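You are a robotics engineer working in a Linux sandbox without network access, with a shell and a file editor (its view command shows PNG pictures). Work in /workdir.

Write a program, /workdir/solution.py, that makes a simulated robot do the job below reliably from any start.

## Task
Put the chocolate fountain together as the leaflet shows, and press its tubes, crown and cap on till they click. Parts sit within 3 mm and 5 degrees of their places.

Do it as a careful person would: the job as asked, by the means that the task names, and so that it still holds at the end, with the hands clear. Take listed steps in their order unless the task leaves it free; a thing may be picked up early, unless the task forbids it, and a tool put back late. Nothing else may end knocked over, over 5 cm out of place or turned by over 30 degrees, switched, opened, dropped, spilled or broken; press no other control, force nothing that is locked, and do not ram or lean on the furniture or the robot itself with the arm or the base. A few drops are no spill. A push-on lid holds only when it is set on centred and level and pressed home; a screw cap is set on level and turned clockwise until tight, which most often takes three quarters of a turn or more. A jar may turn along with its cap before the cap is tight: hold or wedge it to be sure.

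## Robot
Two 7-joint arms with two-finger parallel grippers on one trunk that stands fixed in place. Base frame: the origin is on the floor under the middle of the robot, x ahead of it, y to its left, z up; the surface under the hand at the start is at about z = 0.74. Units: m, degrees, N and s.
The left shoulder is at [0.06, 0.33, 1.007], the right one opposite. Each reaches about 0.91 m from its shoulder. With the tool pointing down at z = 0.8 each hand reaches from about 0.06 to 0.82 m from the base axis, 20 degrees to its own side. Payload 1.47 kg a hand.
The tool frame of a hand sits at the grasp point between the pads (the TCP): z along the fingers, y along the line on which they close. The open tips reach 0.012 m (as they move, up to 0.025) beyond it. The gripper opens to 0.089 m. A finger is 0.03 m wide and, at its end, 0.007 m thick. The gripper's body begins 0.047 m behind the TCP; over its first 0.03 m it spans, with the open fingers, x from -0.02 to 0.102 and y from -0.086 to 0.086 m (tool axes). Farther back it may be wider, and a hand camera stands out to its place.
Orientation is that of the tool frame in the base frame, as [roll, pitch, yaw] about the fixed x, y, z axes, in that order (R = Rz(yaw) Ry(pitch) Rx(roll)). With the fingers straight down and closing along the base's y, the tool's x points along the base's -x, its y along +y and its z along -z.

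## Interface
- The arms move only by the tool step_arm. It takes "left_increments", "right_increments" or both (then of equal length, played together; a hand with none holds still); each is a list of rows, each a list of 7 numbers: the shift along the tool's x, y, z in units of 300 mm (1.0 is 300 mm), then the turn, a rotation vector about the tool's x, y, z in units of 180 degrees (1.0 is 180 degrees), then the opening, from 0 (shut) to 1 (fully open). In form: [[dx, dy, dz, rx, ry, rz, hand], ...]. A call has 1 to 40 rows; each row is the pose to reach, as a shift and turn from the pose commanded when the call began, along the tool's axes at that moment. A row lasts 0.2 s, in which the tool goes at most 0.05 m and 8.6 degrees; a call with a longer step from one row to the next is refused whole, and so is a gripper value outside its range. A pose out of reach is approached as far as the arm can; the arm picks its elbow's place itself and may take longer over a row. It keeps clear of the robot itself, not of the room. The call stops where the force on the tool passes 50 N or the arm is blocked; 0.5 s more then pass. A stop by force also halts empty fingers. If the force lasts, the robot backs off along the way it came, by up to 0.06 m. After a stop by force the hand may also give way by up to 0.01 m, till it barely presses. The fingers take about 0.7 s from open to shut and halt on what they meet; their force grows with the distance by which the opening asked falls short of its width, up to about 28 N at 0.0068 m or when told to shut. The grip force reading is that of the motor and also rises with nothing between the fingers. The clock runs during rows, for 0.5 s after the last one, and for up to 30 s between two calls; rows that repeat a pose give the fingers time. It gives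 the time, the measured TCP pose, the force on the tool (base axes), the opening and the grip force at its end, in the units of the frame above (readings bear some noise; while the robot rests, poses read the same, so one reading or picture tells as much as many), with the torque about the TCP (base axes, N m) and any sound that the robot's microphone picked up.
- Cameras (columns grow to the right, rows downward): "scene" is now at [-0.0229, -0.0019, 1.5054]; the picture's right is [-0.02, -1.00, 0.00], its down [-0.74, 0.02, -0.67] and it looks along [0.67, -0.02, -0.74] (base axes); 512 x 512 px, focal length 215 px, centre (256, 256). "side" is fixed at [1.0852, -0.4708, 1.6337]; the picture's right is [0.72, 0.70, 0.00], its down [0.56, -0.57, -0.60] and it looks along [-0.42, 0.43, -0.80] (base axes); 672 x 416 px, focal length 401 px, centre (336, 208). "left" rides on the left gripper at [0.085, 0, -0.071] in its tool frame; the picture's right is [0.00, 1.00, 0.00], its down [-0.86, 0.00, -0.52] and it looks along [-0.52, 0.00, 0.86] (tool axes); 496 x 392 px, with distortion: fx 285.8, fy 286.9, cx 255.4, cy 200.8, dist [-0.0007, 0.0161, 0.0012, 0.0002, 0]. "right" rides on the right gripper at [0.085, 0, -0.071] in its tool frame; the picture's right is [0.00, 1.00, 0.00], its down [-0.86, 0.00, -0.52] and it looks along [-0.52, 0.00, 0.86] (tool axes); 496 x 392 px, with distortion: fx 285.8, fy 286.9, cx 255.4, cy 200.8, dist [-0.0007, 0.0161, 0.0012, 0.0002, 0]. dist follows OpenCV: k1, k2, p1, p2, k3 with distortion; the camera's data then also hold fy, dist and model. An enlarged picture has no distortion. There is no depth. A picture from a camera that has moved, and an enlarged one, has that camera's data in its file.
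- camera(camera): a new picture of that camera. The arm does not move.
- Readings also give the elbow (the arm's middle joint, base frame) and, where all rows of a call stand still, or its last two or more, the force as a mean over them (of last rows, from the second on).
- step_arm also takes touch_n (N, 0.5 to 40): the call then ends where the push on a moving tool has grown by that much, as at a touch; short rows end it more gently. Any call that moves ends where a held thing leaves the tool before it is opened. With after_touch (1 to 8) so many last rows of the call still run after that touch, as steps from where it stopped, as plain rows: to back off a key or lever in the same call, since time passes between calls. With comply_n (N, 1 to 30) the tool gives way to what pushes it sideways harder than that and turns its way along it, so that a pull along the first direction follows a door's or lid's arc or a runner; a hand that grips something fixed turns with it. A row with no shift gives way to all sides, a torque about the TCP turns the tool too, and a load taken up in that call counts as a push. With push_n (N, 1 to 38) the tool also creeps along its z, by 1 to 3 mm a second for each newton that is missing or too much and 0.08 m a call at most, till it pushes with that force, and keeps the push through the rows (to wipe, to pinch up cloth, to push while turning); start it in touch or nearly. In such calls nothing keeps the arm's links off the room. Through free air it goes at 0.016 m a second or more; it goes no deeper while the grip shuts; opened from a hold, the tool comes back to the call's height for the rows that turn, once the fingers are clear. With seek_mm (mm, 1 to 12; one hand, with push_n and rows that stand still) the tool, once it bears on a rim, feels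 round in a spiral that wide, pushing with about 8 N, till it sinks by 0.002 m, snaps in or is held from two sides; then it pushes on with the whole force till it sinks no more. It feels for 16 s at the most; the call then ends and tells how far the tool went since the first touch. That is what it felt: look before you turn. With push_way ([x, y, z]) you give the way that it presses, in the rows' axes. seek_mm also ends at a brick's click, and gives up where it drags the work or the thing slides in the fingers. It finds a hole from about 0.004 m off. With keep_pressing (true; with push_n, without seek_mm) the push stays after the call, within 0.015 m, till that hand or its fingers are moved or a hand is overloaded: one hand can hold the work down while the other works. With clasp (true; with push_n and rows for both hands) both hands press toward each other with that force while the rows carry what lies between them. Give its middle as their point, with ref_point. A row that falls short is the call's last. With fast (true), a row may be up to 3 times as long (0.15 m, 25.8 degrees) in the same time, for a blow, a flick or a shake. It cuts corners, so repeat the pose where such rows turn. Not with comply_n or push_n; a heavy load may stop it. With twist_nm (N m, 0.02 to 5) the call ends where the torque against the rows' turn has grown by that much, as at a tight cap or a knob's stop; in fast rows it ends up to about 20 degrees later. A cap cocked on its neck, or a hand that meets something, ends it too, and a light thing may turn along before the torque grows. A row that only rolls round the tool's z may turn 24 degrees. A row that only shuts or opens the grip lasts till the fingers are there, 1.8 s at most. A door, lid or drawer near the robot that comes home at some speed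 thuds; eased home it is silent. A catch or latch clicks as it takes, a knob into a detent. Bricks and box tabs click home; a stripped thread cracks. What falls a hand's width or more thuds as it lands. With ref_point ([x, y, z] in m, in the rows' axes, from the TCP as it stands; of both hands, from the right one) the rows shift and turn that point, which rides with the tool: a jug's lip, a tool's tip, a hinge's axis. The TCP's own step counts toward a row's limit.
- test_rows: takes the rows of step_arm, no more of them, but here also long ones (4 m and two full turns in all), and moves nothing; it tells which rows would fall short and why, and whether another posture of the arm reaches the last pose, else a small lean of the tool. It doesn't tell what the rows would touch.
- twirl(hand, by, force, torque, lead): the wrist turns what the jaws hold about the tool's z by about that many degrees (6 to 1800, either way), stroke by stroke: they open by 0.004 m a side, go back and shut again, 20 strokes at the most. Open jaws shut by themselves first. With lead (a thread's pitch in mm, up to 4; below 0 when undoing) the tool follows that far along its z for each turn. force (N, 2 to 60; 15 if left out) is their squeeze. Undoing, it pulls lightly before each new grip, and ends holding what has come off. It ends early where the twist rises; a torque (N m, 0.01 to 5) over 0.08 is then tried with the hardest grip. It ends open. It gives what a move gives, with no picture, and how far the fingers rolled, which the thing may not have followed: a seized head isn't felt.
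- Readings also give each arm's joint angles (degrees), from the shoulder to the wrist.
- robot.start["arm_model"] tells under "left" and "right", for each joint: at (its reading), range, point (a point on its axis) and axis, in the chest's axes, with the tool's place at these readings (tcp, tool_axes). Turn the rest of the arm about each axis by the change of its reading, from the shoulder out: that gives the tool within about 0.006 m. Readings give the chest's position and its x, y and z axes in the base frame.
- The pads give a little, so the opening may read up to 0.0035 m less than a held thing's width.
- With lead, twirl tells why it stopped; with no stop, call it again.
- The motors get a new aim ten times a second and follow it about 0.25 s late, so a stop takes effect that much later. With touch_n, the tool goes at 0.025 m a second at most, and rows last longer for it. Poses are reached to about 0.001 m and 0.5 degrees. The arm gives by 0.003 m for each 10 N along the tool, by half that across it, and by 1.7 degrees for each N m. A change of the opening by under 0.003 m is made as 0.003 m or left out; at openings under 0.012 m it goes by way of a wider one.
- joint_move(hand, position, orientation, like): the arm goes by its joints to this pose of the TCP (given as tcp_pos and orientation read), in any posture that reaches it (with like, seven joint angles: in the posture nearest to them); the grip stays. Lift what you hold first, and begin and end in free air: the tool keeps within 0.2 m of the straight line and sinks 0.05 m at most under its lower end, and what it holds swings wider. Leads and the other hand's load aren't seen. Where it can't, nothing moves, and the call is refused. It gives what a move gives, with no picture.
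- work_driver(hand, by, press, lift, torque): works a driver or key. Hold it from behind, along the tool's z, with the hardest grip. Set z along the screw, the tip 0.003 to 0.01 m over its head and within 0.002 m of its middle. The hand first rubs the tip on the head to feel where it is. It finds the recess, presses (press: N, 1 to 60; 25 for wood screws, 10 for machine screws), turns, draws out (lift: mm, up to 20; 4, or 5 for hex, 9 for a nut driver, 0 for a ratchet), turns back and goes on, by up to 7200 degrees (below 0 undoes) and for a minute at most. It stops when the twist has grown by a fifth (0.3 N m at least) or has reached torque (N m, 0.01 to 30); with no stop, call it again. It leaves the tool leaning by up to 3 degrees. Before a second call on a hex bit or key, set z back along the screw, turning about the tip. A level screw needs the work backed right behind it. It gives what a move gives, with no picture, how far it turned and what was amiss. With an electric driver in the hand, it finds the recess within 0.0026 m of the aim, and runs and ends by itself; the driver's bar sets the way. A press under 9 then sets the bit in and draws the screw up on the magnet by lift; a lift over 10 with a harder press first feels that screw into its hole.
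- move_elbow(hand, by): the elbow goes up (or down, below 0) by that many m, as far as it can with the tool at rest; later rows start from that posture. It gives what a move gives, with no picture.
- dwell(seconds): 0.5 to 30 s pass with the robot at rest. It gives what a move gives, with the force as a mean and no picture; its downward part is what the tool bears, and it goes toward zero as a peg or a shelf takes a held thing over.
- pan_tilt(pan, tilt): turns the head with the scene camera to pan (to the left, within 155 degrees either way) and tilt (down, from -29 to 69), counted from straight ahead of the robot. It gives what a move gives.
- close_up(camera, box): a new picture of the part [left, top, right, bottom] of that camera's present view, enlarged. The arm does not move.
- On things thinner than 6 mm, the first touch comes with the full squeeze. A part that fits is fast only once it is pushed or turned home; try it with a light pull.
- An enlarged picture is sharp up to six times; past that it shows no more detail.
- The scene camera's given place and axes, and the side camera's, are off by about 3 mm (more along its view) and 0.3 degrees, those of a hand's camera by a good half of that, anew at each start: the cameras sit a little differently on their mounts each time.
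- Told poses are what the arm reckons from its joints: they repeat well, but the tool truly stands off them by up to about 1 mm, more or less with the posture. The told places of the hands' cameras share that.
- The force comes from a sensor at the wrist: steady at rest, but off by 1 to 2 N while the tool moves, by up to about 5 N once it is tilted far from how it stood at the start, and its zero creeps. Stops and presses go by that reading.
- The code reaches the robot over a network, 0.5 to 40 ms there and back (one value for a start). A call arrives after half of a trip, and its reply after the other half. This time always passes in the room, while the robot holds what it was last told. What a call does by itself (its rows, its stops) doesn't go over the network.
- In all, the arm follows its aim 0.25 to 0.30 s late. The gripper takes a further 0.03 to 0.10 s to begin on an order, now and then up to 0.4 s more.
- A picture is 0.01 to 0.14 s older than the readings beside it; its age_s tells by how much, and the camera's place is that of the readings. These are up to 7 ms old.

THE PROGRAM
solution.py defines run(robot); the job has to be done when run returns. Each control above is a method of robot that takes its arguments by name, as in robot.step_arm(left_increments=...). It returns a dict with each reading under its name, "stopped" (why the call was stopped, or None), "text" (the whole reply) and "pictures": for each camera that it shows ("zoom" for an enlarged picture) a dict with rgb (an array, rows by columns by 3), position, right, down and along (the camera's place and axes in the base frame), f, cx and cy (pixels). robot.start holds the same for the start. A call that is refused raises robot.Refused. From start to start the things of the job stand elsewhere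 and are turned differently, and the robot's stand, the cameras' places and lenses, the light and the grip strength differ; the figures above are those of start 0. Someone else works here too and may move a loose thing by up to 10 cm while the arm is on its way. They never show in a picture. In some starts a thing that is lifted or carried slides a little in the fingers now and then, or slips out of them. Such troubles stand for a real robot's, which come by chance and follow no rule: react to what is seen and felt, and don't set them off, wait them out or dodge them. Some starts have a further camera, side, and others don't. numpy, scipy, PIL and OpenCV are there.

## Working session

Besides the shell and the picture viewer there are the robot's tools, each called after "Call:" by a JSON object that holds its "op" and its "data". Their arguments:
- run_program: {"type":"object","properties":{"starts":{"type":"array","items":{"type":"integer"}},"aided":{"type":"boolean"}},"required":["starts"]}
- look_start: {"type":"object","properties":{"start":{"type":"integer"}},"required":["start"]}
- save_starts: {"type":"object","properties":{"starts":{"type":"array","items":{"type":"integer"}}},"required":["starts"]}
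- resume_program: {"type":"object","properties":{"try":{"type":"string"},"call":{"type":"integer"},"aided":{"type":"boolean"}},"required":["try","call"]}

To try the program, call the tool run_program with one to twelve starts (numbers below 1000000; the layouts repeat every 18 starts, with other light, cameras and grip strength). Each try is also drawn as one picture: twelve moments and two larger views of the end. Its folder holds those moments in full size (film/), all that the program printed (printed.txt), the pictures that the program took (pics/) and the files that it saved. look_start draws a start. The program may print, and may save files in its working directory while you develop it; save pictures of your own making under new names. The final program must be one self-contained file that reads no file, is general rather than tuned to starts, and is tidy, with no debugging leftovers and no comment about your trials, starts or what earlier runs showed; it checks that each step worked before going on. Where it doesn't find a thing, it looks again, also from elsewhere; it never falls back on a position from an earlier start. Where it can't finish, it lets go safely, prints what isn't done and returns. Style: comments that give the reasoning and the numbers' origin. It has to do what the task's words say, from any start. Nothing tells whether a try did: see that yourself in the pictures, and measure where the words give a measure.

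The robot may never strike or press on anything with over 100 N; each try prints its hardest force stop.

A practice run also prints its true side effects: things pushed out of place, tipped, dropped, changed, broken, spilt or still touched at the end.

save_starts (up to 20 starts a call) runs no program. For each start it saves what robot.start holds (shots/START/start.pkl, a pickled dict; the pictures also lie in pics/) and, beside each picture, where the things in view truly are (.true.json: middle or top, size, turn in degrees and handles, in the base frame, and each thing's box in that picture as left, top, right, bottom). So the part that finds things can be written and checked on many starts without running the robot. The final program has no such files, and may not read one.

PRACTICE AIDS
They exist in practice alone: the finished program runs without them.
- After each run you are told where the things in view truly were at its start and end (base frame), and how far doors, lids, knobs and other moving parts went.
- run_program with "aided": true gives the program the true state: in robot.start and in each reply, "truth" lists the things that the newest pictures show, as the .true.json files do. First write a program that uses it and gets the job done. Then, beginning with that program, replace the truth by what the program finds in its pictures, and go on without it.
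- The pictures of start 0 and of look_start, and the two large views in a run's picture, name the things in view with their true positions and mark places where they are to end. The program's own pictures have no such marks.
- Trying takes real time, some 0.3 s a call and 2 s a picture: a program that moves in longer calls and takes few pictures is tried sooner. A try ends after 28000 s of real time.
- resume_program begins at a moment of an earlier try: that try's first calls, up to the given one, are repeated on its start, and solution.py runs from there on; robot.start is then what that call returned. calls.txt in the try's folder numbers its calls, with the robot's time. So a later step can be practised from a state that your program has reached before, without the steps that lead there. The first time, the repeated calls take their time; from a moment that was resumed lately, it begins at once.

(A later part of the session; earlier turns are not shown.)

```bash
cd /workdir && cat src/70_job.py
```

```text
# ---------------------------------------------------------------------------------------------
# The job
# ---------------------------------------------------------------------------------------------

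TOUCH = 5        # N; the force reading wanders by 1 to 2 N while the tool moves
FULL_PRESS = 42  # N; push fits take up to 35 N, and the arm stops by itself at 50 N
ATTEMPTS = 6     # for each step


class Job:
    def __init__(self, robot):
        self.robot = robot
        self.arms = [Arm(robot, hand) for hand in HANDS]
        self.scene = Scene(robot, self.arms)
        self.done, self.earlier_clicks, self.upset = [], 0, True

    def other(self, arm):
        return self.arms[arm is self.arms[0]]

    def room(self, arm, *without):
        return Room(arm, self.scene.obstacles(*without), self.other(arm), self.scene.wall)

    def rooms(self, *without):
        return [self.room(arm, *without) for arm in self.arms]

    def clicks(self):
        """The clicks that were heard since the last part was brought over the fountain."""
        return sum(arm.clicks for arm in self.arms) - self.earlier_clicks

    # ----- Getting about

    def travel(self, arm, goal):
        """Go to a posture in legs so short that the robot takes each of them straight by its joints."""
        path = self.room(arm).route(goal)
        for a, b in zip(path, path[1:]):
            for q in np.linspace(a, b, int(effort(b - a) / 45) + 2)[1:]:
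                arm.swing(q)

    def park(self, arm):
        if np.abs(PARK - arm.q[:6]).max() > 12:
            self.travel(arm, np.r_[PARK, np.clip(arm.q[6], -150, 150)])

    def send(self, arm, goal, opening):
        """Send an empty hand to work, once the other one is out of the way."""
        self.park(self.other(arm))
        arm.glide(opening=opening)
        self.travel(arm, goal)

    def bring(self, arm, point, axis=UP, **options):
        """Move the carried part so that its underside is at the point and its axis as given."""
        R = turn_onto(arm.carried().axis, axis) @ arm.R
        stopped = arm.glide(point - R @ arm.held.p, R, **options)
        self.check_grip(arm)
        return stopped

    def check_grip(self, arm):
        if arm.is_shut():
            raise Setback(f"the {arm.load} has slipped out of the hand")

    # ----- Looking

    def clear_the_view(self):
        """Raise the hands over the tallest part, park them, and calibrate their cameras."""
        for arm in self.arms:
            calibrated = self.scene.calibrate(arm)
            arm.glide(np.r_[arm.p[:2], 1.15])
            self.park(arm)
            if not calibrated:
                self.scene.calibrate(arm)

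    def get_bearings(self):
        """Measure the base from close by, and set the head camera right by that."""
        scene = self.scene
        base = scene.find("base")
        plan = best_plan(self.rooms(), grasps("basin"), scene.seat("basin"))
        if not plan.arm:
            raise Setback("the base is out of reach")
        self.send(plan.arm, plan.stance.first, FULL_OPENING)
        error = scene.fountain_error(scene.look(plan.arm.hand, base.centre, 0.11), 0.012)
        if error is None:
            raise Setback("the base isn't where it was")
        scene.shift(["base"], error * LEVEL)
        self.park(plan.arm)
        error = scene.fountain_error(scene.look("scene", base.centre, 0.15), 0.012)
        if error is None:
            raise Setback("the base isn't where it was")
        scene.offsets["scene"] -= error
        scene.shift([name for name in scene.things if name != "base"], -error * LEVEL)

    def views(self):
        """Views of the table: from the head, then from the hands, held high over its far and near parts."""
        yield self.scene.overview()
        # A hand camera looks 31 degrees off its fingers, so with this turn it looks straight down.
        R = turn([0, 1, 0], -31) @ turn([1, 0, 0], 180)
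        for (x, y), (arm, side) in itertools.product(((0.72, 0.14), (0.5, 0.3)), zip(self.arms, (1, -1))):
            (q,) = arm.kinematics.postures(np.array([[x, side * y, 1.12]]), R[None], ROLLS[None])
            self.send(arm, q[np.nanargmin(effort(q - np.r_[PARK, 0]))], FULL_OPENING)
            yield self.scene.mosaic(arm.hand)

    def look_around(self):
        """Survey the table from one place after another until the base and all loose parts are sure."""
        scene = self.scene
        for arm in self.arms:
            self.park(arm)
        for view in self.views():
            scene.survey(view)
            if "base" in scene.things and all(scene.sure[name] for name in SEATS if name not in scene.fitted):
                break

    # ----- Taking and leaving parts

    def plan(self, name, aside):
        """A plan to fit the part; failing that, or to put it aside, a plan and a place on the table."""
        seat, body, rooms = self.scene.seat(name), self.scene.find(name), self.rooms(name)
        fitting = [grasp for grasp in grasps(name) if grasp.fits]
        plan = best_plan(rooms, [] if aside else fitting, body, seat, rise_of(name))
        if plan.arm:
            return plan, None
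        usable = [(-best_plan(rooms, [grasp], body).cost, grasp) for grasp in grasps(name)]
        usable = [grasp for merit, grasp in best_of(usable, 12) if np.isfinite(merit)]
        options = []
        for place in self.free_places(name, [tilt for tilt in body.shape.tilts if tilt < 180]):
            plan = best_plan(rooms, usable, body, place)
            sequel = best_plan(rooms, fitting if plan.arm else [], place, seat, rise_of(name))
            if sequel.arm:
                options.append((-plan.cost - sequel.cost, plan, place))
        if not options:
            raise Setback(f"there is no way to take hold of the {name}")
        return best_of(options, 1)[0][1:]

    def free_places(self, name, tilts):
        """The ways for a part to rest at the two spots with room all round that are handiest for the hands."""
        (near, right), (_, left) = self.scene.table
        spots = grid(np.arange(near + 0.1, 0.7, 0.02), np.arange(right + 0.1, left - 0.1, 0.02), [TABLE]).reshape(-1, 3)
        bodies = self.scene.others(name) + [self.scene.seat("basin").moved(-SEATS["basin"] * UP)]
        room = np.min([body.distance(spots + 0.015 * UP) for body in bodies], 0)
        for y in (0.15, -0.15):
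            spot = spots[np.argmax(room - 0.1 * norm(spots[:, :2] - [0.45, y]))]
            for R, height in SHAPES[name].rests(45, tilts):
                yield Body.around(SHAPES[name], spot + height * UP, R)

    def face(self, name, aside):
        """Bring a hand before the part and measure that; plan anew if it lies much otherwise than thought."""
        scene = self.scene
        for _ in range(3):
            (_, arm, grasp, stance), place = self.plan(name, aside)
            self.send(arm, stance.first, grasp.width + 2 * PLAY)
            scene.see_part(arm, name)
            scene.see_neighbours(arm, name)
            stance = self.room(arm, name).stance(grasp, scene.things[name], arm.q, travel=0.1)
            if stance and effort(stance.first - arm.q) < 25:
                self.travel(arm, stance.first)
                return arm, grasp, stance, place
        raise Setback(f"the hand found no stance at the {name}")

    def close_on(self, arm, name, grasp, stance):
        """Go in along the fingers, with a last look on the way in case the part has been moved, and grip."""
        way, before = stance.R[:, 2], self.scene.things[name]
        arm.glide(stance.p - 0.04 * way, stance.R, touch_n=TOUCH)
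        seen = self.scene.see_part(arm, name)
        if norm(seen.centre - before.centre) > 0.006 or angle(seen.axis, before.axis) > 8:
            raise Setback(f"the {name} has moved")
        # The hand's true height is up to 1 mm off its reading; more than that is the camera's error.
        goal = stance.p + np.clip(seen.centre - before.centre, [-1, -1, -0.001], [1, 1, 0.001])
        for short in (0.012, 0):
            if arm.glide(goal - short * way, stance.R, touch_n=TOUCH) and norm(arm.p - goal) > 0.003:
                raise Setback(f"the hand met something on its way to the {name}")
        arm.glide(opening=0, rest=2)
        if abs(arm.width - grasp.width) > 0.003:
            raise Setback(f"the fingers didn't close on the {name}")

    def pick(self, name, aside=False):
        """Take the part up. Returns the arm, and the place where the part has to be set down first, if any."""
        arm, grasp, stance, place = self.face(name, aside)
        try:
            self.close_on(arm, name, grasp, stance)
        except Setback:
            arm.glide(opening=grasp.width + 2 * PLAY)
            arm.glide(stance.p - APPROACH * stance.R[:, 2], speed=0.1)
            raise
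        # The closing pads have centred the part between them.
        held = self.scene.things.pop(name).into(arm.p, arm.R)
        arm.load, arm.held = name, held.moved(-held.centre * [0, 1, 0])
        self.lift(arm)
        self.check_grip(arm)
        self.scene.see_load(arm)
        return arm, place

    def lift(self, arm):
        """Lift the load straight off the table, or all the way off the fountain's pin or auger."""
        off_seat = arm.carried().p - self.scene.seat(arm.load).p
        threaded = norm(off_seat * LEVEL) < 0.03
        arm.glide(arm.p + (max(rise_of(arm.load) - off_seat[2], 0) if threaded else LIFT) * UP, speed=0.06)

    def hover(self, arm, target, rise):
        """Carry the load to hang over its target, in a stance that suits the way it now sits in the hand."""
        for _ in range(3):
            stance = self.room(arm).stance(arm.grasp(), target, arm.q, rise)
            if not stance:
                break
            self.travel(arm, stance.first)
            before = arm.held
            self.check_grip(arm)
            self.scene.see_load(arm)
            if norm(arm.held.p - before.p) < 0.004 and angle(arm.held.axis, before.axis) < 3:
                return
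        raise Setback(f"the {arm.load} sits badly in the hand")

    def let_go(self, arm):
        arm.load, arm.held = None, None
        arm.glide(opening=arm.width + 2 * PLAY, rest=1)
        arm.glide(arm.p - APPROACH * arm.R[:, 2], speed=0.1)

    def set_down(self, arm, place):
        self.hover(arm, place, LIFT)
        self.bring(arm, place.p - 0.006 * UP, place.axis, touch_n=3)
        self.scene.things[arm.load] = place
        self.let_go(arm)

    def put_back(self, arm):
        """Set the load down on the table: so that it rests, or failing that, tilted as it hangs."""
        room = self.room(arm)
        for tilts in ([tilt for tilt in arm.held.shape.tilts if tilt < 180], [angle(arm.carried().axis, UP)]):
            places = self.free_places(arm.load, tilts)
            stances = [(room.stance(arm.grasp(), place, arm.q, LIFT), place) for place in places]
            options = [(-stance.cost, place) for stance, place in stances if stance]
            if options:
                return self.set_down(arm, best_of(options, 1)[0][1])
        raise Setback(f"there is no place to set the {arm.load} down")

    def make_room(self, name):
        """Put a part aside if it would be much harder to take once the fountain stands over it."""
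        scene, earlier = self.scene, list(SEATS)[:list(SEATS).index(name)]
        if norm(scene.find(name).centre - scene.things["base"].p) < 0.22:
            later = self.rooms(name, *earlier)
            for room in later:
                room.bodies += [scene.seat(part) for part in earlier]
            costs = [best_plan(rooms, grasps(name), scene.things[name]).cost for rooms in (self.rooms(name), later)]
            if costs[1] > costs[0] + 3:
                self.set_down(*self.pick(name, aside=True))

    # ----- Fitting parts

    def height(self, arm):
        """How far the carried part is over its seat."""
        return arm.carried().p[2] - self.scene.seat(arm.load).p[2]

    def lower(self, arm, height):
        """Lower the part to a height over its seat. It may brush a chamfer; on a rim, it feels for the hole."""
        for _ in range(6):
            before = self.height(arm)
            if before < max(height, 0.003):
                return True
            stopped = self.bring(arm, self.scene.seat(arm.load).p + height * UP, touch_n=TOUCH)
            # Rims lie 9 mm or more over the seats, so a touch within 5 mm of the seat is the seat.
            if not stopped or self.height(arm) < 0.005:
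                return True
            if self.height(arm) > before - 0.001:
                arm.glide(push_n=8, seek_mm=4, push_way=(-UP @ arm.R).tolist(), rest=3)
                self.check_grip(arm)
                self.scene.see_load(arm)
        return False

    def slide_on(self, arm, name):
        """Lower the part to 20 mm over its joint, measure both sides of that, and lower it home."""
        depth = joint_depth(name)
        if not self.lower(arm, depth + 0.02):
            return False
        self.scene.see_load(arm)
        self.scene.see_fountain(arm, name)
        # The arm ignores changes under 1 mm, so it is centred in the course of longer steps down.
        return all(self.lower(arm, height) for height in (depth + 0.012, depth + 0.004, -0.004))

    def put(self, arm, name):
        scene = self.scene
        self.earlier_clicks += self.clicks()
        for _ in range(3):
            self.hover(arm, scene.seat(name), rise_of(name))
            if scene.follow_fountain(scene.look("scene", scene.seat("basin").p, 0.22)):
                continue
            self.bring(arm, scene.seat(name).p + (rise_of(name) - 0.004) * UP)
            if self.slide_on(arm, name):
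                break
            self.lift(arm)
        else:
            raise Setback(f"the {name} doesn't slide on")
        if "tube" in name:
            # Its flange backs the pads. Crown and cap would slide in them, and are pressed afterwards.
            self.press(arm)
        self.let_go(arm)
        self.check(arm, name)

    def check(self, arm, name):
        seat = self.scene.seat(name)
        self.scene.see_on_fountain(self.scene.look(arm.hand, seat.centre, 1.2 * seat.shape.size + 0.012), name)
        if name not in self.scene.fitted:
            raise Setback(f"the {name} doesn't sit in its place")

    def press(self, arm):
        """From a touch, press straight down in steps of about 3 N till a click is heard, then ease off."""
        zero, lowest = arm.force, arm.p[2] - 0.008
        for _ in range(22):
            load = arm.force - zero
            if self.clicks() or load[2] > FULL_PRESS - 3 or arm.p[2] < lowest:
                break
            # The arm gives by about 0.2 mm a newton: going with the side force keeps the push straight.
            # Open fingers spread by 0.1 mm a newton, and would jerk off the rim if told to come back.
            if arm.glide(arm.p + np.r_[0.0002 * load[:2], -0.002], opening=0 if arm.load else arm.width, rest=2):
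                break
        arm.glide(arm.p + 0.0005 * max(arm.force[2] - zero[2], 0) * UP, speed=0.03)

    def press_down(self, name):
        """Press a part that already sits in place with the fingertips."""
        scene = self.scene
        _, arm, grasp, stance = best_plan(self.rooms(name), presses(name), scene.seat(name))
        if not arm:
            raise Setback(f"there is no way to press the {name}")
        self.send(arm, stance.first, grasp.width)
        before = scene.seat(name)
        if scene.follow_fountain(scene.look(arm.hand)):
            raise Setback("the fountain has been moved")
        scene.see_fountain(arm, name)
        goal = stance.p + scene.seat(name).p - before.p
        arm.glide(goal + 0.015 * UP, stance.R, touch_n=TOUCH)
        # Pressed 2 mm off its middle, the cap cocks and doesn't click: the spots on either side get a turn too.
        for spot in goal + np.outer([0, 0.0025, -0.0025], unit(stance.R[:, 0] * LEVEL)):
            touched = any(arm.glide(spot + above * UP, stance.R, touch_n=3) for above in (0.006, -0.004))
            if touched and norm(arm.p - spot) < 0.007:
                self.press(arm)
            arm.glide(spot + 0.012 * UP, stance.R)
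            if self.clicks():
                break
        arm.glide(goal - APPROACH * stance.R[:, 2], speed=0.1)
        if not self.clicks():
            scene.forget(name)
            self.check(arm, name)
            raise Setback(f"the {name} doesn't click")

    def install(self, name):
        # A part that lies awkwardly is set down in the open and taken anew, twice at most.
        for _ in range(3):
            if name not in self.scene.fitted:
                arm, place = self.pick(name)
                if place:
                    self.set_down(arm, place)
                else:
                    self.put(arm, name)
        if name not in self.scene.fitted:
            raise Setback(f"there is no way to fit the {name}")
        if name in CLICKING and not self.clicks():
            self.press_down(name)
        self.earlier_clicks += self.clicks()
        self.done.append(name)

    # ----- Seeing it through

    def empty_hands(self):
        for arm in self.arms:
            if arm.load:
                # Fingers that have lost their load need a moment to shut.
                arm.glide(rest=3)
                if arm.is_shut():
                    self.let_go(arm)
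                else:
                    self.lift(arm)
                    self.put_back(arm)

    def persist(self, step, *arguments):
        """Do a step; after a setback, start it afresh with empty hands and a new look at the table."""
        for attempt in range(1, ATTEMPTS + 1):
            try:
                if self.upset:
                    self.empty_hands()
                    self.look_around()
                    self.upset = False
                return step(*arguments)
            except Setback:
                self.upset = True
                if attempt == ATTEMPTS:
                    raise

    def assemble(self):
        self.clear_the_view()
        self.persist(self.get_bearings)
        for name in list(SEATS)[2:]:
            # This only makes the later steps easier, so they are tried even where it fails.
            with contextlib.suppress(Setback):
                self.persist(self.make_room, name)
        for name in SEATS:
            self.persist(self.install, name)

    def withdraw(self):
        self.empty_hands()
        for arm in self.arms:
            self.park(arm)


def run(robot):
    job = Job(robot)
    for stage in (job.assemble, job.withdraw):
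        try:
            stage()
        except (Setback, robot.Refused) as reason:
            print(f"Stopped: {reason}.")
    undone = [name for name in SEATS if name not in job.done]
    print(f"Not done: {', '.join(undone)}." if undone else "The fountain is together.")
```

```bash
cd /workdir && cat src/00_head.py src/10_shapes.py src/15_parts.py src/20_kin.py
```

```text
import collections
import contextlib
import functools
import itertools
import re

import cv2
import numpy as np
from scipy.spatial import ConvexHull
from scipy.spatial.transform import Rotation

UP = np.array([0.0, 0.0, 1.0])
LEVEL = np.array([1.0, 1.0, 0.0])
HANDS = ("left", "right")


# ---------------------------------------------------------------------------------------------
# Small geometry
# ---------------------------------------------------------------------------------------------

def unit(v):
    return v / np.maximum(np.linalg.norm(v, axis=-1, keepdims=True), 1e-12)


def norm(v):
    return np.linalg.norm(v, axis=-1)


def dot(a, b):
    return (a * b).sum(-1)


def fractions(n):
    """The middles of n equal parts of 0 to 1."""
    return (np.arange(n) + 0.5) / max(n, 1)


def grid(*axes):
    return np.stack(np.meshgrid(*axes, indexing="ij"), -1)


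def turn(axis, degrees):
    """Rotation matrix about an axis; an array of angles gives an array of matrices."""
    return Rotation.from_rotvec(np.multiply.outer(np.radians(degrees), unit(np.array(axis, float)))).as_matrix()


def turn_by(vector):
    return Rotation.from_rotvec(vector).as_matrix()


def turn_vector(matrix):
    return Rotation.from_matrix(matrix).as_rotvec()


def angle(a, b):
    return float(np.degrees(np.arctan2(norm(np.cross(a, b)), a @ b)))


def across(a):
    """Two unit vectors square to a and to each other."""
    u = unit(np.cross(UP if abs(a[2]) < 0.9 else [0.0, 1.0, 0.0], a))
    return u, np.cross(a, u)


def turn_onto(a, b):
    """The least rotation that takes direction a to direction b."""
    axis = np.cross(a, b)
    return turn(axis if norm(axis) > 1e-9 else across(a)[0], angle(a, b))


def heading(degrees):
    return np.stack([np.cos(np.radians(degrees)), np.sin(np.radians(degrees)), 0.0 * degrees], -1)


# ---------------------------------------------------------------------------------------------
# Shapes: each can tell its visible edges, what it hides, and how far away a point is
# ---------------------------------------------------------------------------------------------

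def revolve(rz, phi):
    """Points or directions given as (radius, height), swung to the bearings phi (radians)."""
    return np.stack([rz[:, 0] * np.cos(phi), rz[:, 0] * np.sin(phi), rz[:, 1]], -1)


class Round:
    """A solid of revolution about z, from its counter-clockwise (radius, height) profile in mm.

    tilts are the angles between its axis and the vertical at which it can rest on a table.
    bulge is the profile of further room that it takes without showing a steady outline there.
    """

    CELL, BORDER = 0.0005, 0.13

    def __init__(self, profile, tilts=(0, 180), bulge=None):
        self.rz = np.array(profile, float) / 1000
        self.step = np.roll(self.rz, -1, 0) - self.rz
        self.normal = unit(self.step[:, ::-1] * [1, -1])
        self.radius, self.height = self.rz.max(0)
        self.middle, self.size = UP * self.height / 2, np.hypot(self.radius, self.height / 2)
        self.tilts = tilts
        # Edge samples: round the circle of each corner, and along each face for its silhouette.
        spacing = np.sqrt(self.radius * self.size) / 9
        counts = (2 * np.pi * np.sqrt(self.rz[:, 0] * self.radius) / spacing).astype(int)
        self.corner = np.repeat(np.arange(len(counts)), counts)
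        self.bearing = 2 * np.pi * np.concatenate([fractions(n) for n in counts])
        counts = (norm(self.step) / spacing * (self.step[:, 1] != 0) * (self.rz[:, 0] > 0)).astype(int)
        self.face = np.repeat(np.arange(len(counts)), counts)
        self.along = np.concatenate([fractions(n) for n in counts])[:, None]
        # Distances to the profile are looked up in a table.
        extent = np.array([self.radius + self.BORDER, self.height + 2 * self.BORDER])
        outside = np.ones((extent[::-1] / self.CELL).astype(int), np.uint8)
        for polygon in (profile, bulge or profile):
            cells = (np.array(polygon) / 1000 + [0, self.BORDER]) / self.CELL
            cv2.fillPoly(outside, [np.round(cells).astype(np.int32)], 0)
        self.table = cv2.distanceTransform(outside, cv2.DIST_L2, cv2.DIST_MASK_PRECISE) * self.CELL

    def rests(self, step=10, tilts=None):
        """The ways to rest on a table, step degrees apart, each as the rotation and the height of the middle."""
        for tilt in tilts or self.tilts:
            c, s = np.cos(np.radians(tilt)), np.sin(np.radians(tilt))
            height = np.max(self.rz[:, 0] * s - (self.rz[:, 1] - self.height / 2) * c)
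            for yaw in range(0, 360, step if tilt % 180 else 360):
                yield turn(UP, yaw) @ turn([0, 1, 0], tilt), height

    def distance(self, points):
        cells = np.stack([points[..., 2] + self.BORDER, np.hypot(points[..., 0], points[..., 1])], -1) / self.CELL
        cells = np.clip(cells + 0.5, 0, np.array(self.table.shape) - 1).astype(int)
        return self.table[cells[..., 0], cells[..., 1]]

    def hides(self, points, eye):
        """Whether the sight lines to the points cross one of the cones that make up the surface."""
        d = eye - points
        nr, nz = self.normal.T
        k0, k1 = nr * self.rz[:, 0] + nz * (self.rz[:, 1] - points[:, 2:]), -nz * d[:, 2:]
        dd, pd, pp = ((a[:, :2] * b[:, :2]).sum(1, keepdims=True) for a, b in ((d, d), (points, d), (points, points)))
        a, b, c = nr ** 2 * dd - k1 ** 2, nr ** 2 * pd - k0 * k1, nr ** 2 * pp - k0 ** 2
        hit = np.zeros(len(points), bool)
        with np.errstate(invalid="ignore", divide="ignore"):
            root = np.sqrt(np.where(nr == 0, 0, b * b - a * c))
            for t in ((-b - root) / a, (-b + root) / a):
                r = np.sqrt(pp + 2 * pd * t + dd * t * t) - self.rz[:, 0]
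                z = points[:, 2:] + t * d[:, 2:] - self.rz[:, 1]
                s = (r * self.step[:, 0] + z * self.step[:, 1]) / (self.step ** 2).sum(1)
                hit |= ((t > 0) & (t < 1) & (s >= 0) & (s <= 1) & (np.abs(r * nr + z * nz) < 1e-5)).any(1)
        return hit

    def outline(self, eye):
        """Points on the creases and silhouettes that the eye sees, and the edge's way at each."""
        i, phi = self.corner, self.bearing
        points, tangents = revolve(self.rz[i], phi), heading(np.degrees(phi) + 90)
        before, after = revolve(self.normal[i - 1], phi), revolve(self.normal[i], phi)
        # Corners flatter than 30 degrees are shaded smoothly and show only as a silhouette.
        keep = (dot(before, after) < 0.866) | (dot(before, eye - points) * dot(after, eye - points) < 0)
        found = [(points[keep], tangents[keep], unit(before + after)[keep])]
        (r, z), (nr, nz) = self.rz[self.face].T, self.normal[self.face].T
        cosine = (r - nz * (eye[2] - z) / nr) / max(np.hypot(eye[0], eye[1]), 1e-9)
        keep = np.abs(cosine) < 1
        i = self.face[keep]
        for side in (1, -1):
            phi = np.arctan2(eye[1], eye[0]) + side * np.arccos(cosine[keep])
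            found.append([revolve(rz, phi) for rz in
                          (self.rz[i] + self.along[keep] * self.step[i], unit(self.step[i]), self.normal[i])])
        points, tangents, normals = (np.concatenate(column) for column in zip(*found))
        seen = ~self.hides(points + 5e-5 * normals, eye)
        return points[seen], tangents[seen]


class Block:
    """A convex solid, from its corners in mm. yaws are the headings at which it is looked for."""

    def __init__(self, corners, yaws=()):
        corners = np.array(corners, float) / 1000
        self.planes = np.unique(ConvexHull(corners).equations.round(9), axis=0)
        self.middle = (corners.min(0) + corners.max(0)) / 2
        self.size, self.height, self.yaws = norm(corners - self.middle).max(), corners[:, 2].max(), yaws
        touches = np.abs(self.heights(corners)) < 1e-6
        edges = []
        for i, j in itertools.combinations(range(len(corners)), 2):
            if (touches[i] & touches[j]).sum() == 2:
                way = corners[j] - corners[i]
                edges += [(corners[i] + s * way, unit(way), touches[i] & touches[j])
                          for s in fractions(int(14 * norm(way) / self.size))]
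        self.points, self.tangents, self.faces = (np.array(column) for column in zip(*edges))

    def heights(self, points):
        return points @ self.planes[:, :3].T + self.planes[:, 3]

    def rests(self):
        return [(turn(UP, yaw), self.middle[2]) for yaw in self.yaws]

    def distance(self, points):
        return self.heights(points).max(-1)

    def hides(self, points, eye):
        near, far = self.heights(points) + 1e-4, self.heights(eye)
        with np.errstate(invalid="ignore", divide="ignore"):
            t = near / (near - far)
        return np.where(far < near, t, 0).max(1, initial=0) < np.where(far > near, t, 1).min(1, initial=1)

    def outline(self, eye):
        seen = (self.faces & (self.heights(eye) > 0)).any(1)
        return self.points[seen], self.tangents[seen]


class Body:
    """A shape at a pose. For a part, p is the middle of its underside and R's last column its axis."""

    def __init__(self, shape, p, R):
        self.shape, self.p, self.R = shape, p, R
        self.axis, self.centre, self.lying = R[:, 2], p + R @ shape.middle, abs(R[2, 2]) < 0.9

    @classmethod
    def around(cls, shape, centre, R):
        return cls(shape, centre - R @ shape.middle, R)

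    def foot(self):
        """The point under a part's middle at the height of its lowest edge."""
        (r, z), c = self.shape.rz.T, self.axis[2]
        return np.r_[self.centre[:2], self.p[2] + np.min(z * c - r * norm(self.axis[:2]))]

    def moved(self, shift, rotation=np.eye(3), pivot=None):
        pivot = self.centre if pivot is None else pivot
        return Body(self.shape, pivot + shift + rotation @ (self.p - pivot), rotation @ self.R)

    def out_of(self, p, R):
        """This body, given in the frame (p, R), in the base frame."""
        return Body(self.shape, p + R @ self.p, R @ self.R)

    def into(self, p, R):
        return Body(self.shape, (self.p - p) @ R, R.T @ self.R)

    def local(self, points):
        return (points - self.p) @ self.R

    def distance(self, points):
        return self.shape.distance(self.local(points))

    def hides(self, points, eye):
        return self.shape.hides(self.local(points), self.local(eye))

    def outline(self, eye):
        points, tangents = self.shape.outline(self.local(eye))
        return self.p + points @ self.R.T, tangents @ self.R.T


class Balls:
    """An arm as a heap of balls."""

    def __init__(self, centres, radii):
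        self.centres, self.radii = centres, radii

    def hides(self, points, eye):
        rays, offsets = points - eye, self.centres - eye
        along = unit(rays) @ offsets.T
        return ((along > 0.03) & (along < norm(rays)[:, None]) & (norm(offsets) > self.radii + 0.02)
                & (dot(offsets, offsets) - along ** 2 < self.radii ** 2)).any(1)


# ---------------------------------------------------------------------------------------------
# The fountain. All profiles are in mm, measured on enlarged hand camera pictures of the parts.
# ---------------------------------------------------------------------------------------------

TABLE = 0.74


def tube_shape(radius, flange, spigot, lying):
    """A socket below, a flange 4 mm wide and thick, an 18 mm neck and a 14 mm spigot on top."""
    r, neck, top = radius, flange + 22, flange + 36
    return Round([(r - 3, 16), (r - 3, 1), (r - 2, 0), (r, 0), (r, flange), (r + 4, flange), (r + 4, flange + 4),
                  (r, flange + 4), (r, neck - 0.6), (r - 0.6, neck), (spigot, neck), (spigot, top - 1.2),
                  (spigot - 1.2, top), (10.4, top), (10.4, 16)], tilts=(0, 180, lying))


def tier_shape(bore, radius, knee, height):
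    """A skirt with a knee in it, under a collar that is 4 mm thick and stands 12 mm out of it."""
    return Round([(bore, height - 15), (radius - 3, 0), (radius, 0), knee, (bore + 4.1, height - 12.2),
                  (bore + 4.1, height), (bore, height)])


SHAPES = {
    "base": Round([(0, 0), (76.5, 0), (76.5, 5), (80, 8), (80, 47), (78.5, 53), (60, 76), (58, 76), (58, 80),
                   (12.4, 80), (12.4, 92.5), (11, 94), (4, 94), (4, 123), (3, 124), (0, 124)], tilts=(0,)),
    "basin": Round([(13, 0), (65, 0), (92.7, 11), (100, 36), (96.8, 36), (90.9, 15), (60.5, 3), (28, 3), (28, 8),
                    (21.6, 8), (21.6, 20.8), (20.4, 22), (13, 22)]),
    "large tier": tier_shape(25.5, 72, (56.1, 18.5), 38),
    "medium tier": tier_shape(22.5, 58, (46.45, 16.4), 35),
    "small tier": tier_shape(19.5, 45, (37.5, 14.3), 32),
    "stand": Block(list(itertools.product((-40, 40), (-40, 40), (0, 24))), yaws=range(0, 90, 6)),
    # The auger's thread is 18 mm across.
    "auger": Round([(0, 30), (4.3, 30), (4.3, 0), (8.1, 0), (8.1, 33), (5.35, 33), (5.35, 208), (3.5, 208),
                    (3.5, 218), (2.4, 219), (0, 219)], tilts=(90,), bulge=[(5, 33), (9, 33), (9, 188), (5, 188)]),
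    "long tube": tube_shape(25, 48, 18.6, lying=85.3),
    "medium tube": tube_shape(22, 36, 15.6, lying=90),
    "short tube": tube_shape(19, 26, 13.6, lying=102.9),
    "crown": Round([(10.4, 16), (14, 16), (14, 0), (17, 0), (17, 17), (28, 32), (25, 33), (14, 19), (10.4, 19)],
                   tilts=(0, 180, 71)),
    "cap": Round([(0, 12), (3.8, 12), (3.8, 1), (4.8, 0), (9, 0), (9, 18.65), (5.5, 22), (0, 22)], tilts=(0, 180, 90)),
}
LEAFLET = Block([(x, y, z) for x, z in ((0, 0), (135, 265), (193, 0)) for y in (-210, 210)])

# The leaflet's order, and the height of each part's underside over the table once it is home (m).
SEATS = {"basin": 0.080, "auger": 0.094, "long tube": 0.088, "large tier": 0.117, "medium tube": 0.158,
         "medium tier": 0.178, "short tube": 0.216, "small tier": 0.229, "crown": 0.264, "cap": 0.302}

# The parts that click, each with the opening and the height (mm) at which fingertips can press it.
CLICKING = {"long tube": (40, 70), "medium tube": (34, 58), "short tube": (30, 48), "crown": (41, 33), "cap": (0, 22)}

# The bands by which a part can be held: radius, the height that the pads' lowest corner reaches,
# and the band's other end (mm). The first serves for fitting the part; on a tube it ends at the
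# flange, which backs the pads as they press. A second one serves only for moving the part about.
BANDS = {"basin": [(21.6, 10, 21)], "auger": [(9, 45, 85)],
         "long tube": [(25, 53, 69.5), (25, 46, 0)], "large tier": [(29.6, 26.5, 38)],
         "medium tube": [(22, 41, 57.5), (22, 34, 0)], "medium tier": [(26.6, 23.5, 35)],
         "short tube": [(19, 31, 47.5), (19, 24, 0)], "small tier": [(23.6, 20.5, 32)],
         "crown": [(28, 17, 32), (17, 15, 0)], "cap": [(9, 1, 18.5), (9, 28, 0)]}


def rise_of(name):
    """How far over its seat a part passes 25 mm above the drive pin or the auger's tip."""
    top = SHAPES["base"].height if name in ("basin", "auger") else SEATS["auger"] + SHAPES["auger"].height
    return top + 0.025 - SEATS[name]


def joint_depth(name):
    """How far over its seat a part first meets the pin, neck or spigot that it slides onto."""
    return {"auger": 0.030, "tier": 0.018, "cap": 0.011}.get(name.split()[-1], 0.014)


# ---------------------------------------------------------------------------------------------
# Arm kinematics
# ---------------------------------------------------------------------------------------------

# Modified Denavit-Hartenberg rows (twist in degrees, length, offset) from the shoulder to the TCP.
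# They are the distances between the joint axes that robot.start["arm_model"] lists.
LINKS = ((0, 0, 0), (-90, 0, 0), (90, 0, 0.293), (90, 0.0525, 0), (90, 0.0775, 0.3425), (90, 0, 0),
         (-90, 0.076, 0.247))


def link_turn(index, q):
    """Rotation from one link to the next, for an array of joint angles in radians."""
    twist = np.full_like(q, np.radians(LINKS[index][0]))
    c, s, ct, st = np.cos(q), np.sin(q), np.cos(twist), np.sin(twist)
    return np.stack([c, -s, 0 * c, ct * s, ct * c, -st, st * s, st * c, ct], -1).reshape(q.shape + (3, 3))


class Kinematics:
    """Forward and closed-form inverse kinematics of one arm; angles are in degrees, as read."""

    def __init__(self, start, hand):
        model = start["arm_model"][hand]
        self.shoulder = np.array(start["chest position"]) + model["point"][0]
        self.low, self.high = np.array(model["range"]).T
        # The left arm reads its roll joints mirrored, and both read the elbow as a bend.
        mirror = np.sign(model["axis"][0][2])
        self.sign = np.array([mirror, 1, mirror, -1, mirror, 1, mirror])
        self.zero = np.array([0, 0, 0, 180, 0, 0, 0])

    def frames(self, q):
        """Origins (n, 7, 3) and axes (n, 7, 3, 3) of the links; the last one is the tool."""
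        q = np.radians(np.atleast_2d(q) - self.zero) * self.sign
        p, R = np.tile(self.shoulder, (len(q), 1)), np.tile(np.eye(3), (len(q), 1, 1))
        origins, axes = [], []
        for i, (_, length, offset) in enumerate(LINKS):
            p = p + length * R[:, :, 0]
            R = R @ link_turn(i, q[:, i])
            p = p + offset * R[:, :, 2]
            origins.append(p)
            axes.append(R)
        return np.stack(origins, 1), np.stack(axes, 1)

    def follow(self, q, p, R):
        """The postures (5, n, 7) on straight moves from q to the poses p, R.

        On such moves the robot turns its joints as little as it can, which foretells the elbow to 4 mm.
        """
        path = []
        for share in (1 / 4, 1 / 3, 1 / 2, 1, 1):
            origins, axes = self.frames(q)
            hinges = axes[..., 2] * self.sign[:, None]
            slopes = np.concatenate([np.cross(hinges, origins[:, -1:] - origins), hinges], -1)
            error = np.hstack([p - origins[:, -1], np.cross(axes[:, -1], R, axis=1).sum(-1) / 2])
            normal = slopes.transpose(0, 2, 1) @ slopes + 1e-5 * np.eye(6)
            q = q + share * np.degrees(slopes @ np.linalg.solve(normal, error[..., None]))[..., 0]
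            path.append(q)

    def postures(self, p, R, rolls):
        """All postures for tool poses p (n, 3), R (n, 3, 3) with the last joint at rolls (n, m).

        The last joint fixes the wrist point, whose distance from the shoulder fixes the elbow.
        The forearm then has two places and the shoulder two ways to give each of them.
        The result is (n, 4 m, 7), NaN where there is no posture within the joints' ranges.
        """
        q7 = np.radians(rolls) * self.sign[6]
        R6 = R[:, None] @ np.swapaxes(link_turn(6, q7), -1, -2)
        wrist = (p - LINKS[6][2] * R[:, :, 2])[:, None] - LINKS[6][1] * R6[..., 0] - self.shoulder
        (_, _, d3), (_, a4, _), (_, a5, d5) = LINKS[2:5]
        upper, fore = np.hypot(d3, a4), np.hypot(d5, a5)
        found = []
        with np.errstate(invalid="ignore"):
            inner = np.arccos((upper ** 2 + fore ** 2 - norm(wrist) ** 2) / (2 * upper * fore))
            q4 = inner - np.arctan2(a4, d3) - np.arctan2(a5, d5)
            # The line from shoulder to wrist: its parts along and across the forearm.
            along = d5 + a4 * np.sin(q4) - d3 * np.cos(q4)
            aside = a5 + a4 * np.cos(q4) + d3 * np.sin(q4)
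            w = np.einsum("nmij,nmi->nmj", R6, wrist)
            spread = np.arccos(along / np.hypot(w[..., 0], w[..., 1]))
            for q6 in np.arctan2(w[..., 0], w[..., 1]) + np.stack([spread, -spread]):
                q5 = np.arctan2(w[..., 2] / aside, (w[..., 0] * np.cos(q6) - w[..., 1] * np.sin(q6)) / aside)
                R3 = R6 @ np.swapaxes(link_turn(3, q4) @ link_turn(4, q5) @ link_turn(5, q6), -1, -2)
                for s in (1, -1):
                    q1 = np.arctan2(s * R3[..., 1, 2], s * R3[..., 0, 2])
                    q2 = s * np.arccos(np.clip(R3[..., 2, 2], -1, 1))
                    q3 = np.arctan2(s * R3[..., 2, 1], -s * R3[..., 2, 0])
                    found.append(np.stack([q1, q2, q3, q4, q5, q6, q7], -1))
            q = (np.degrees(np.concatenate(found, 1)) * self.sign + self.zero + 180) % 360 - 180
            q[~((q >= self.low) & (q <= self.high)).all(-1)] = np.nan
        return q
```

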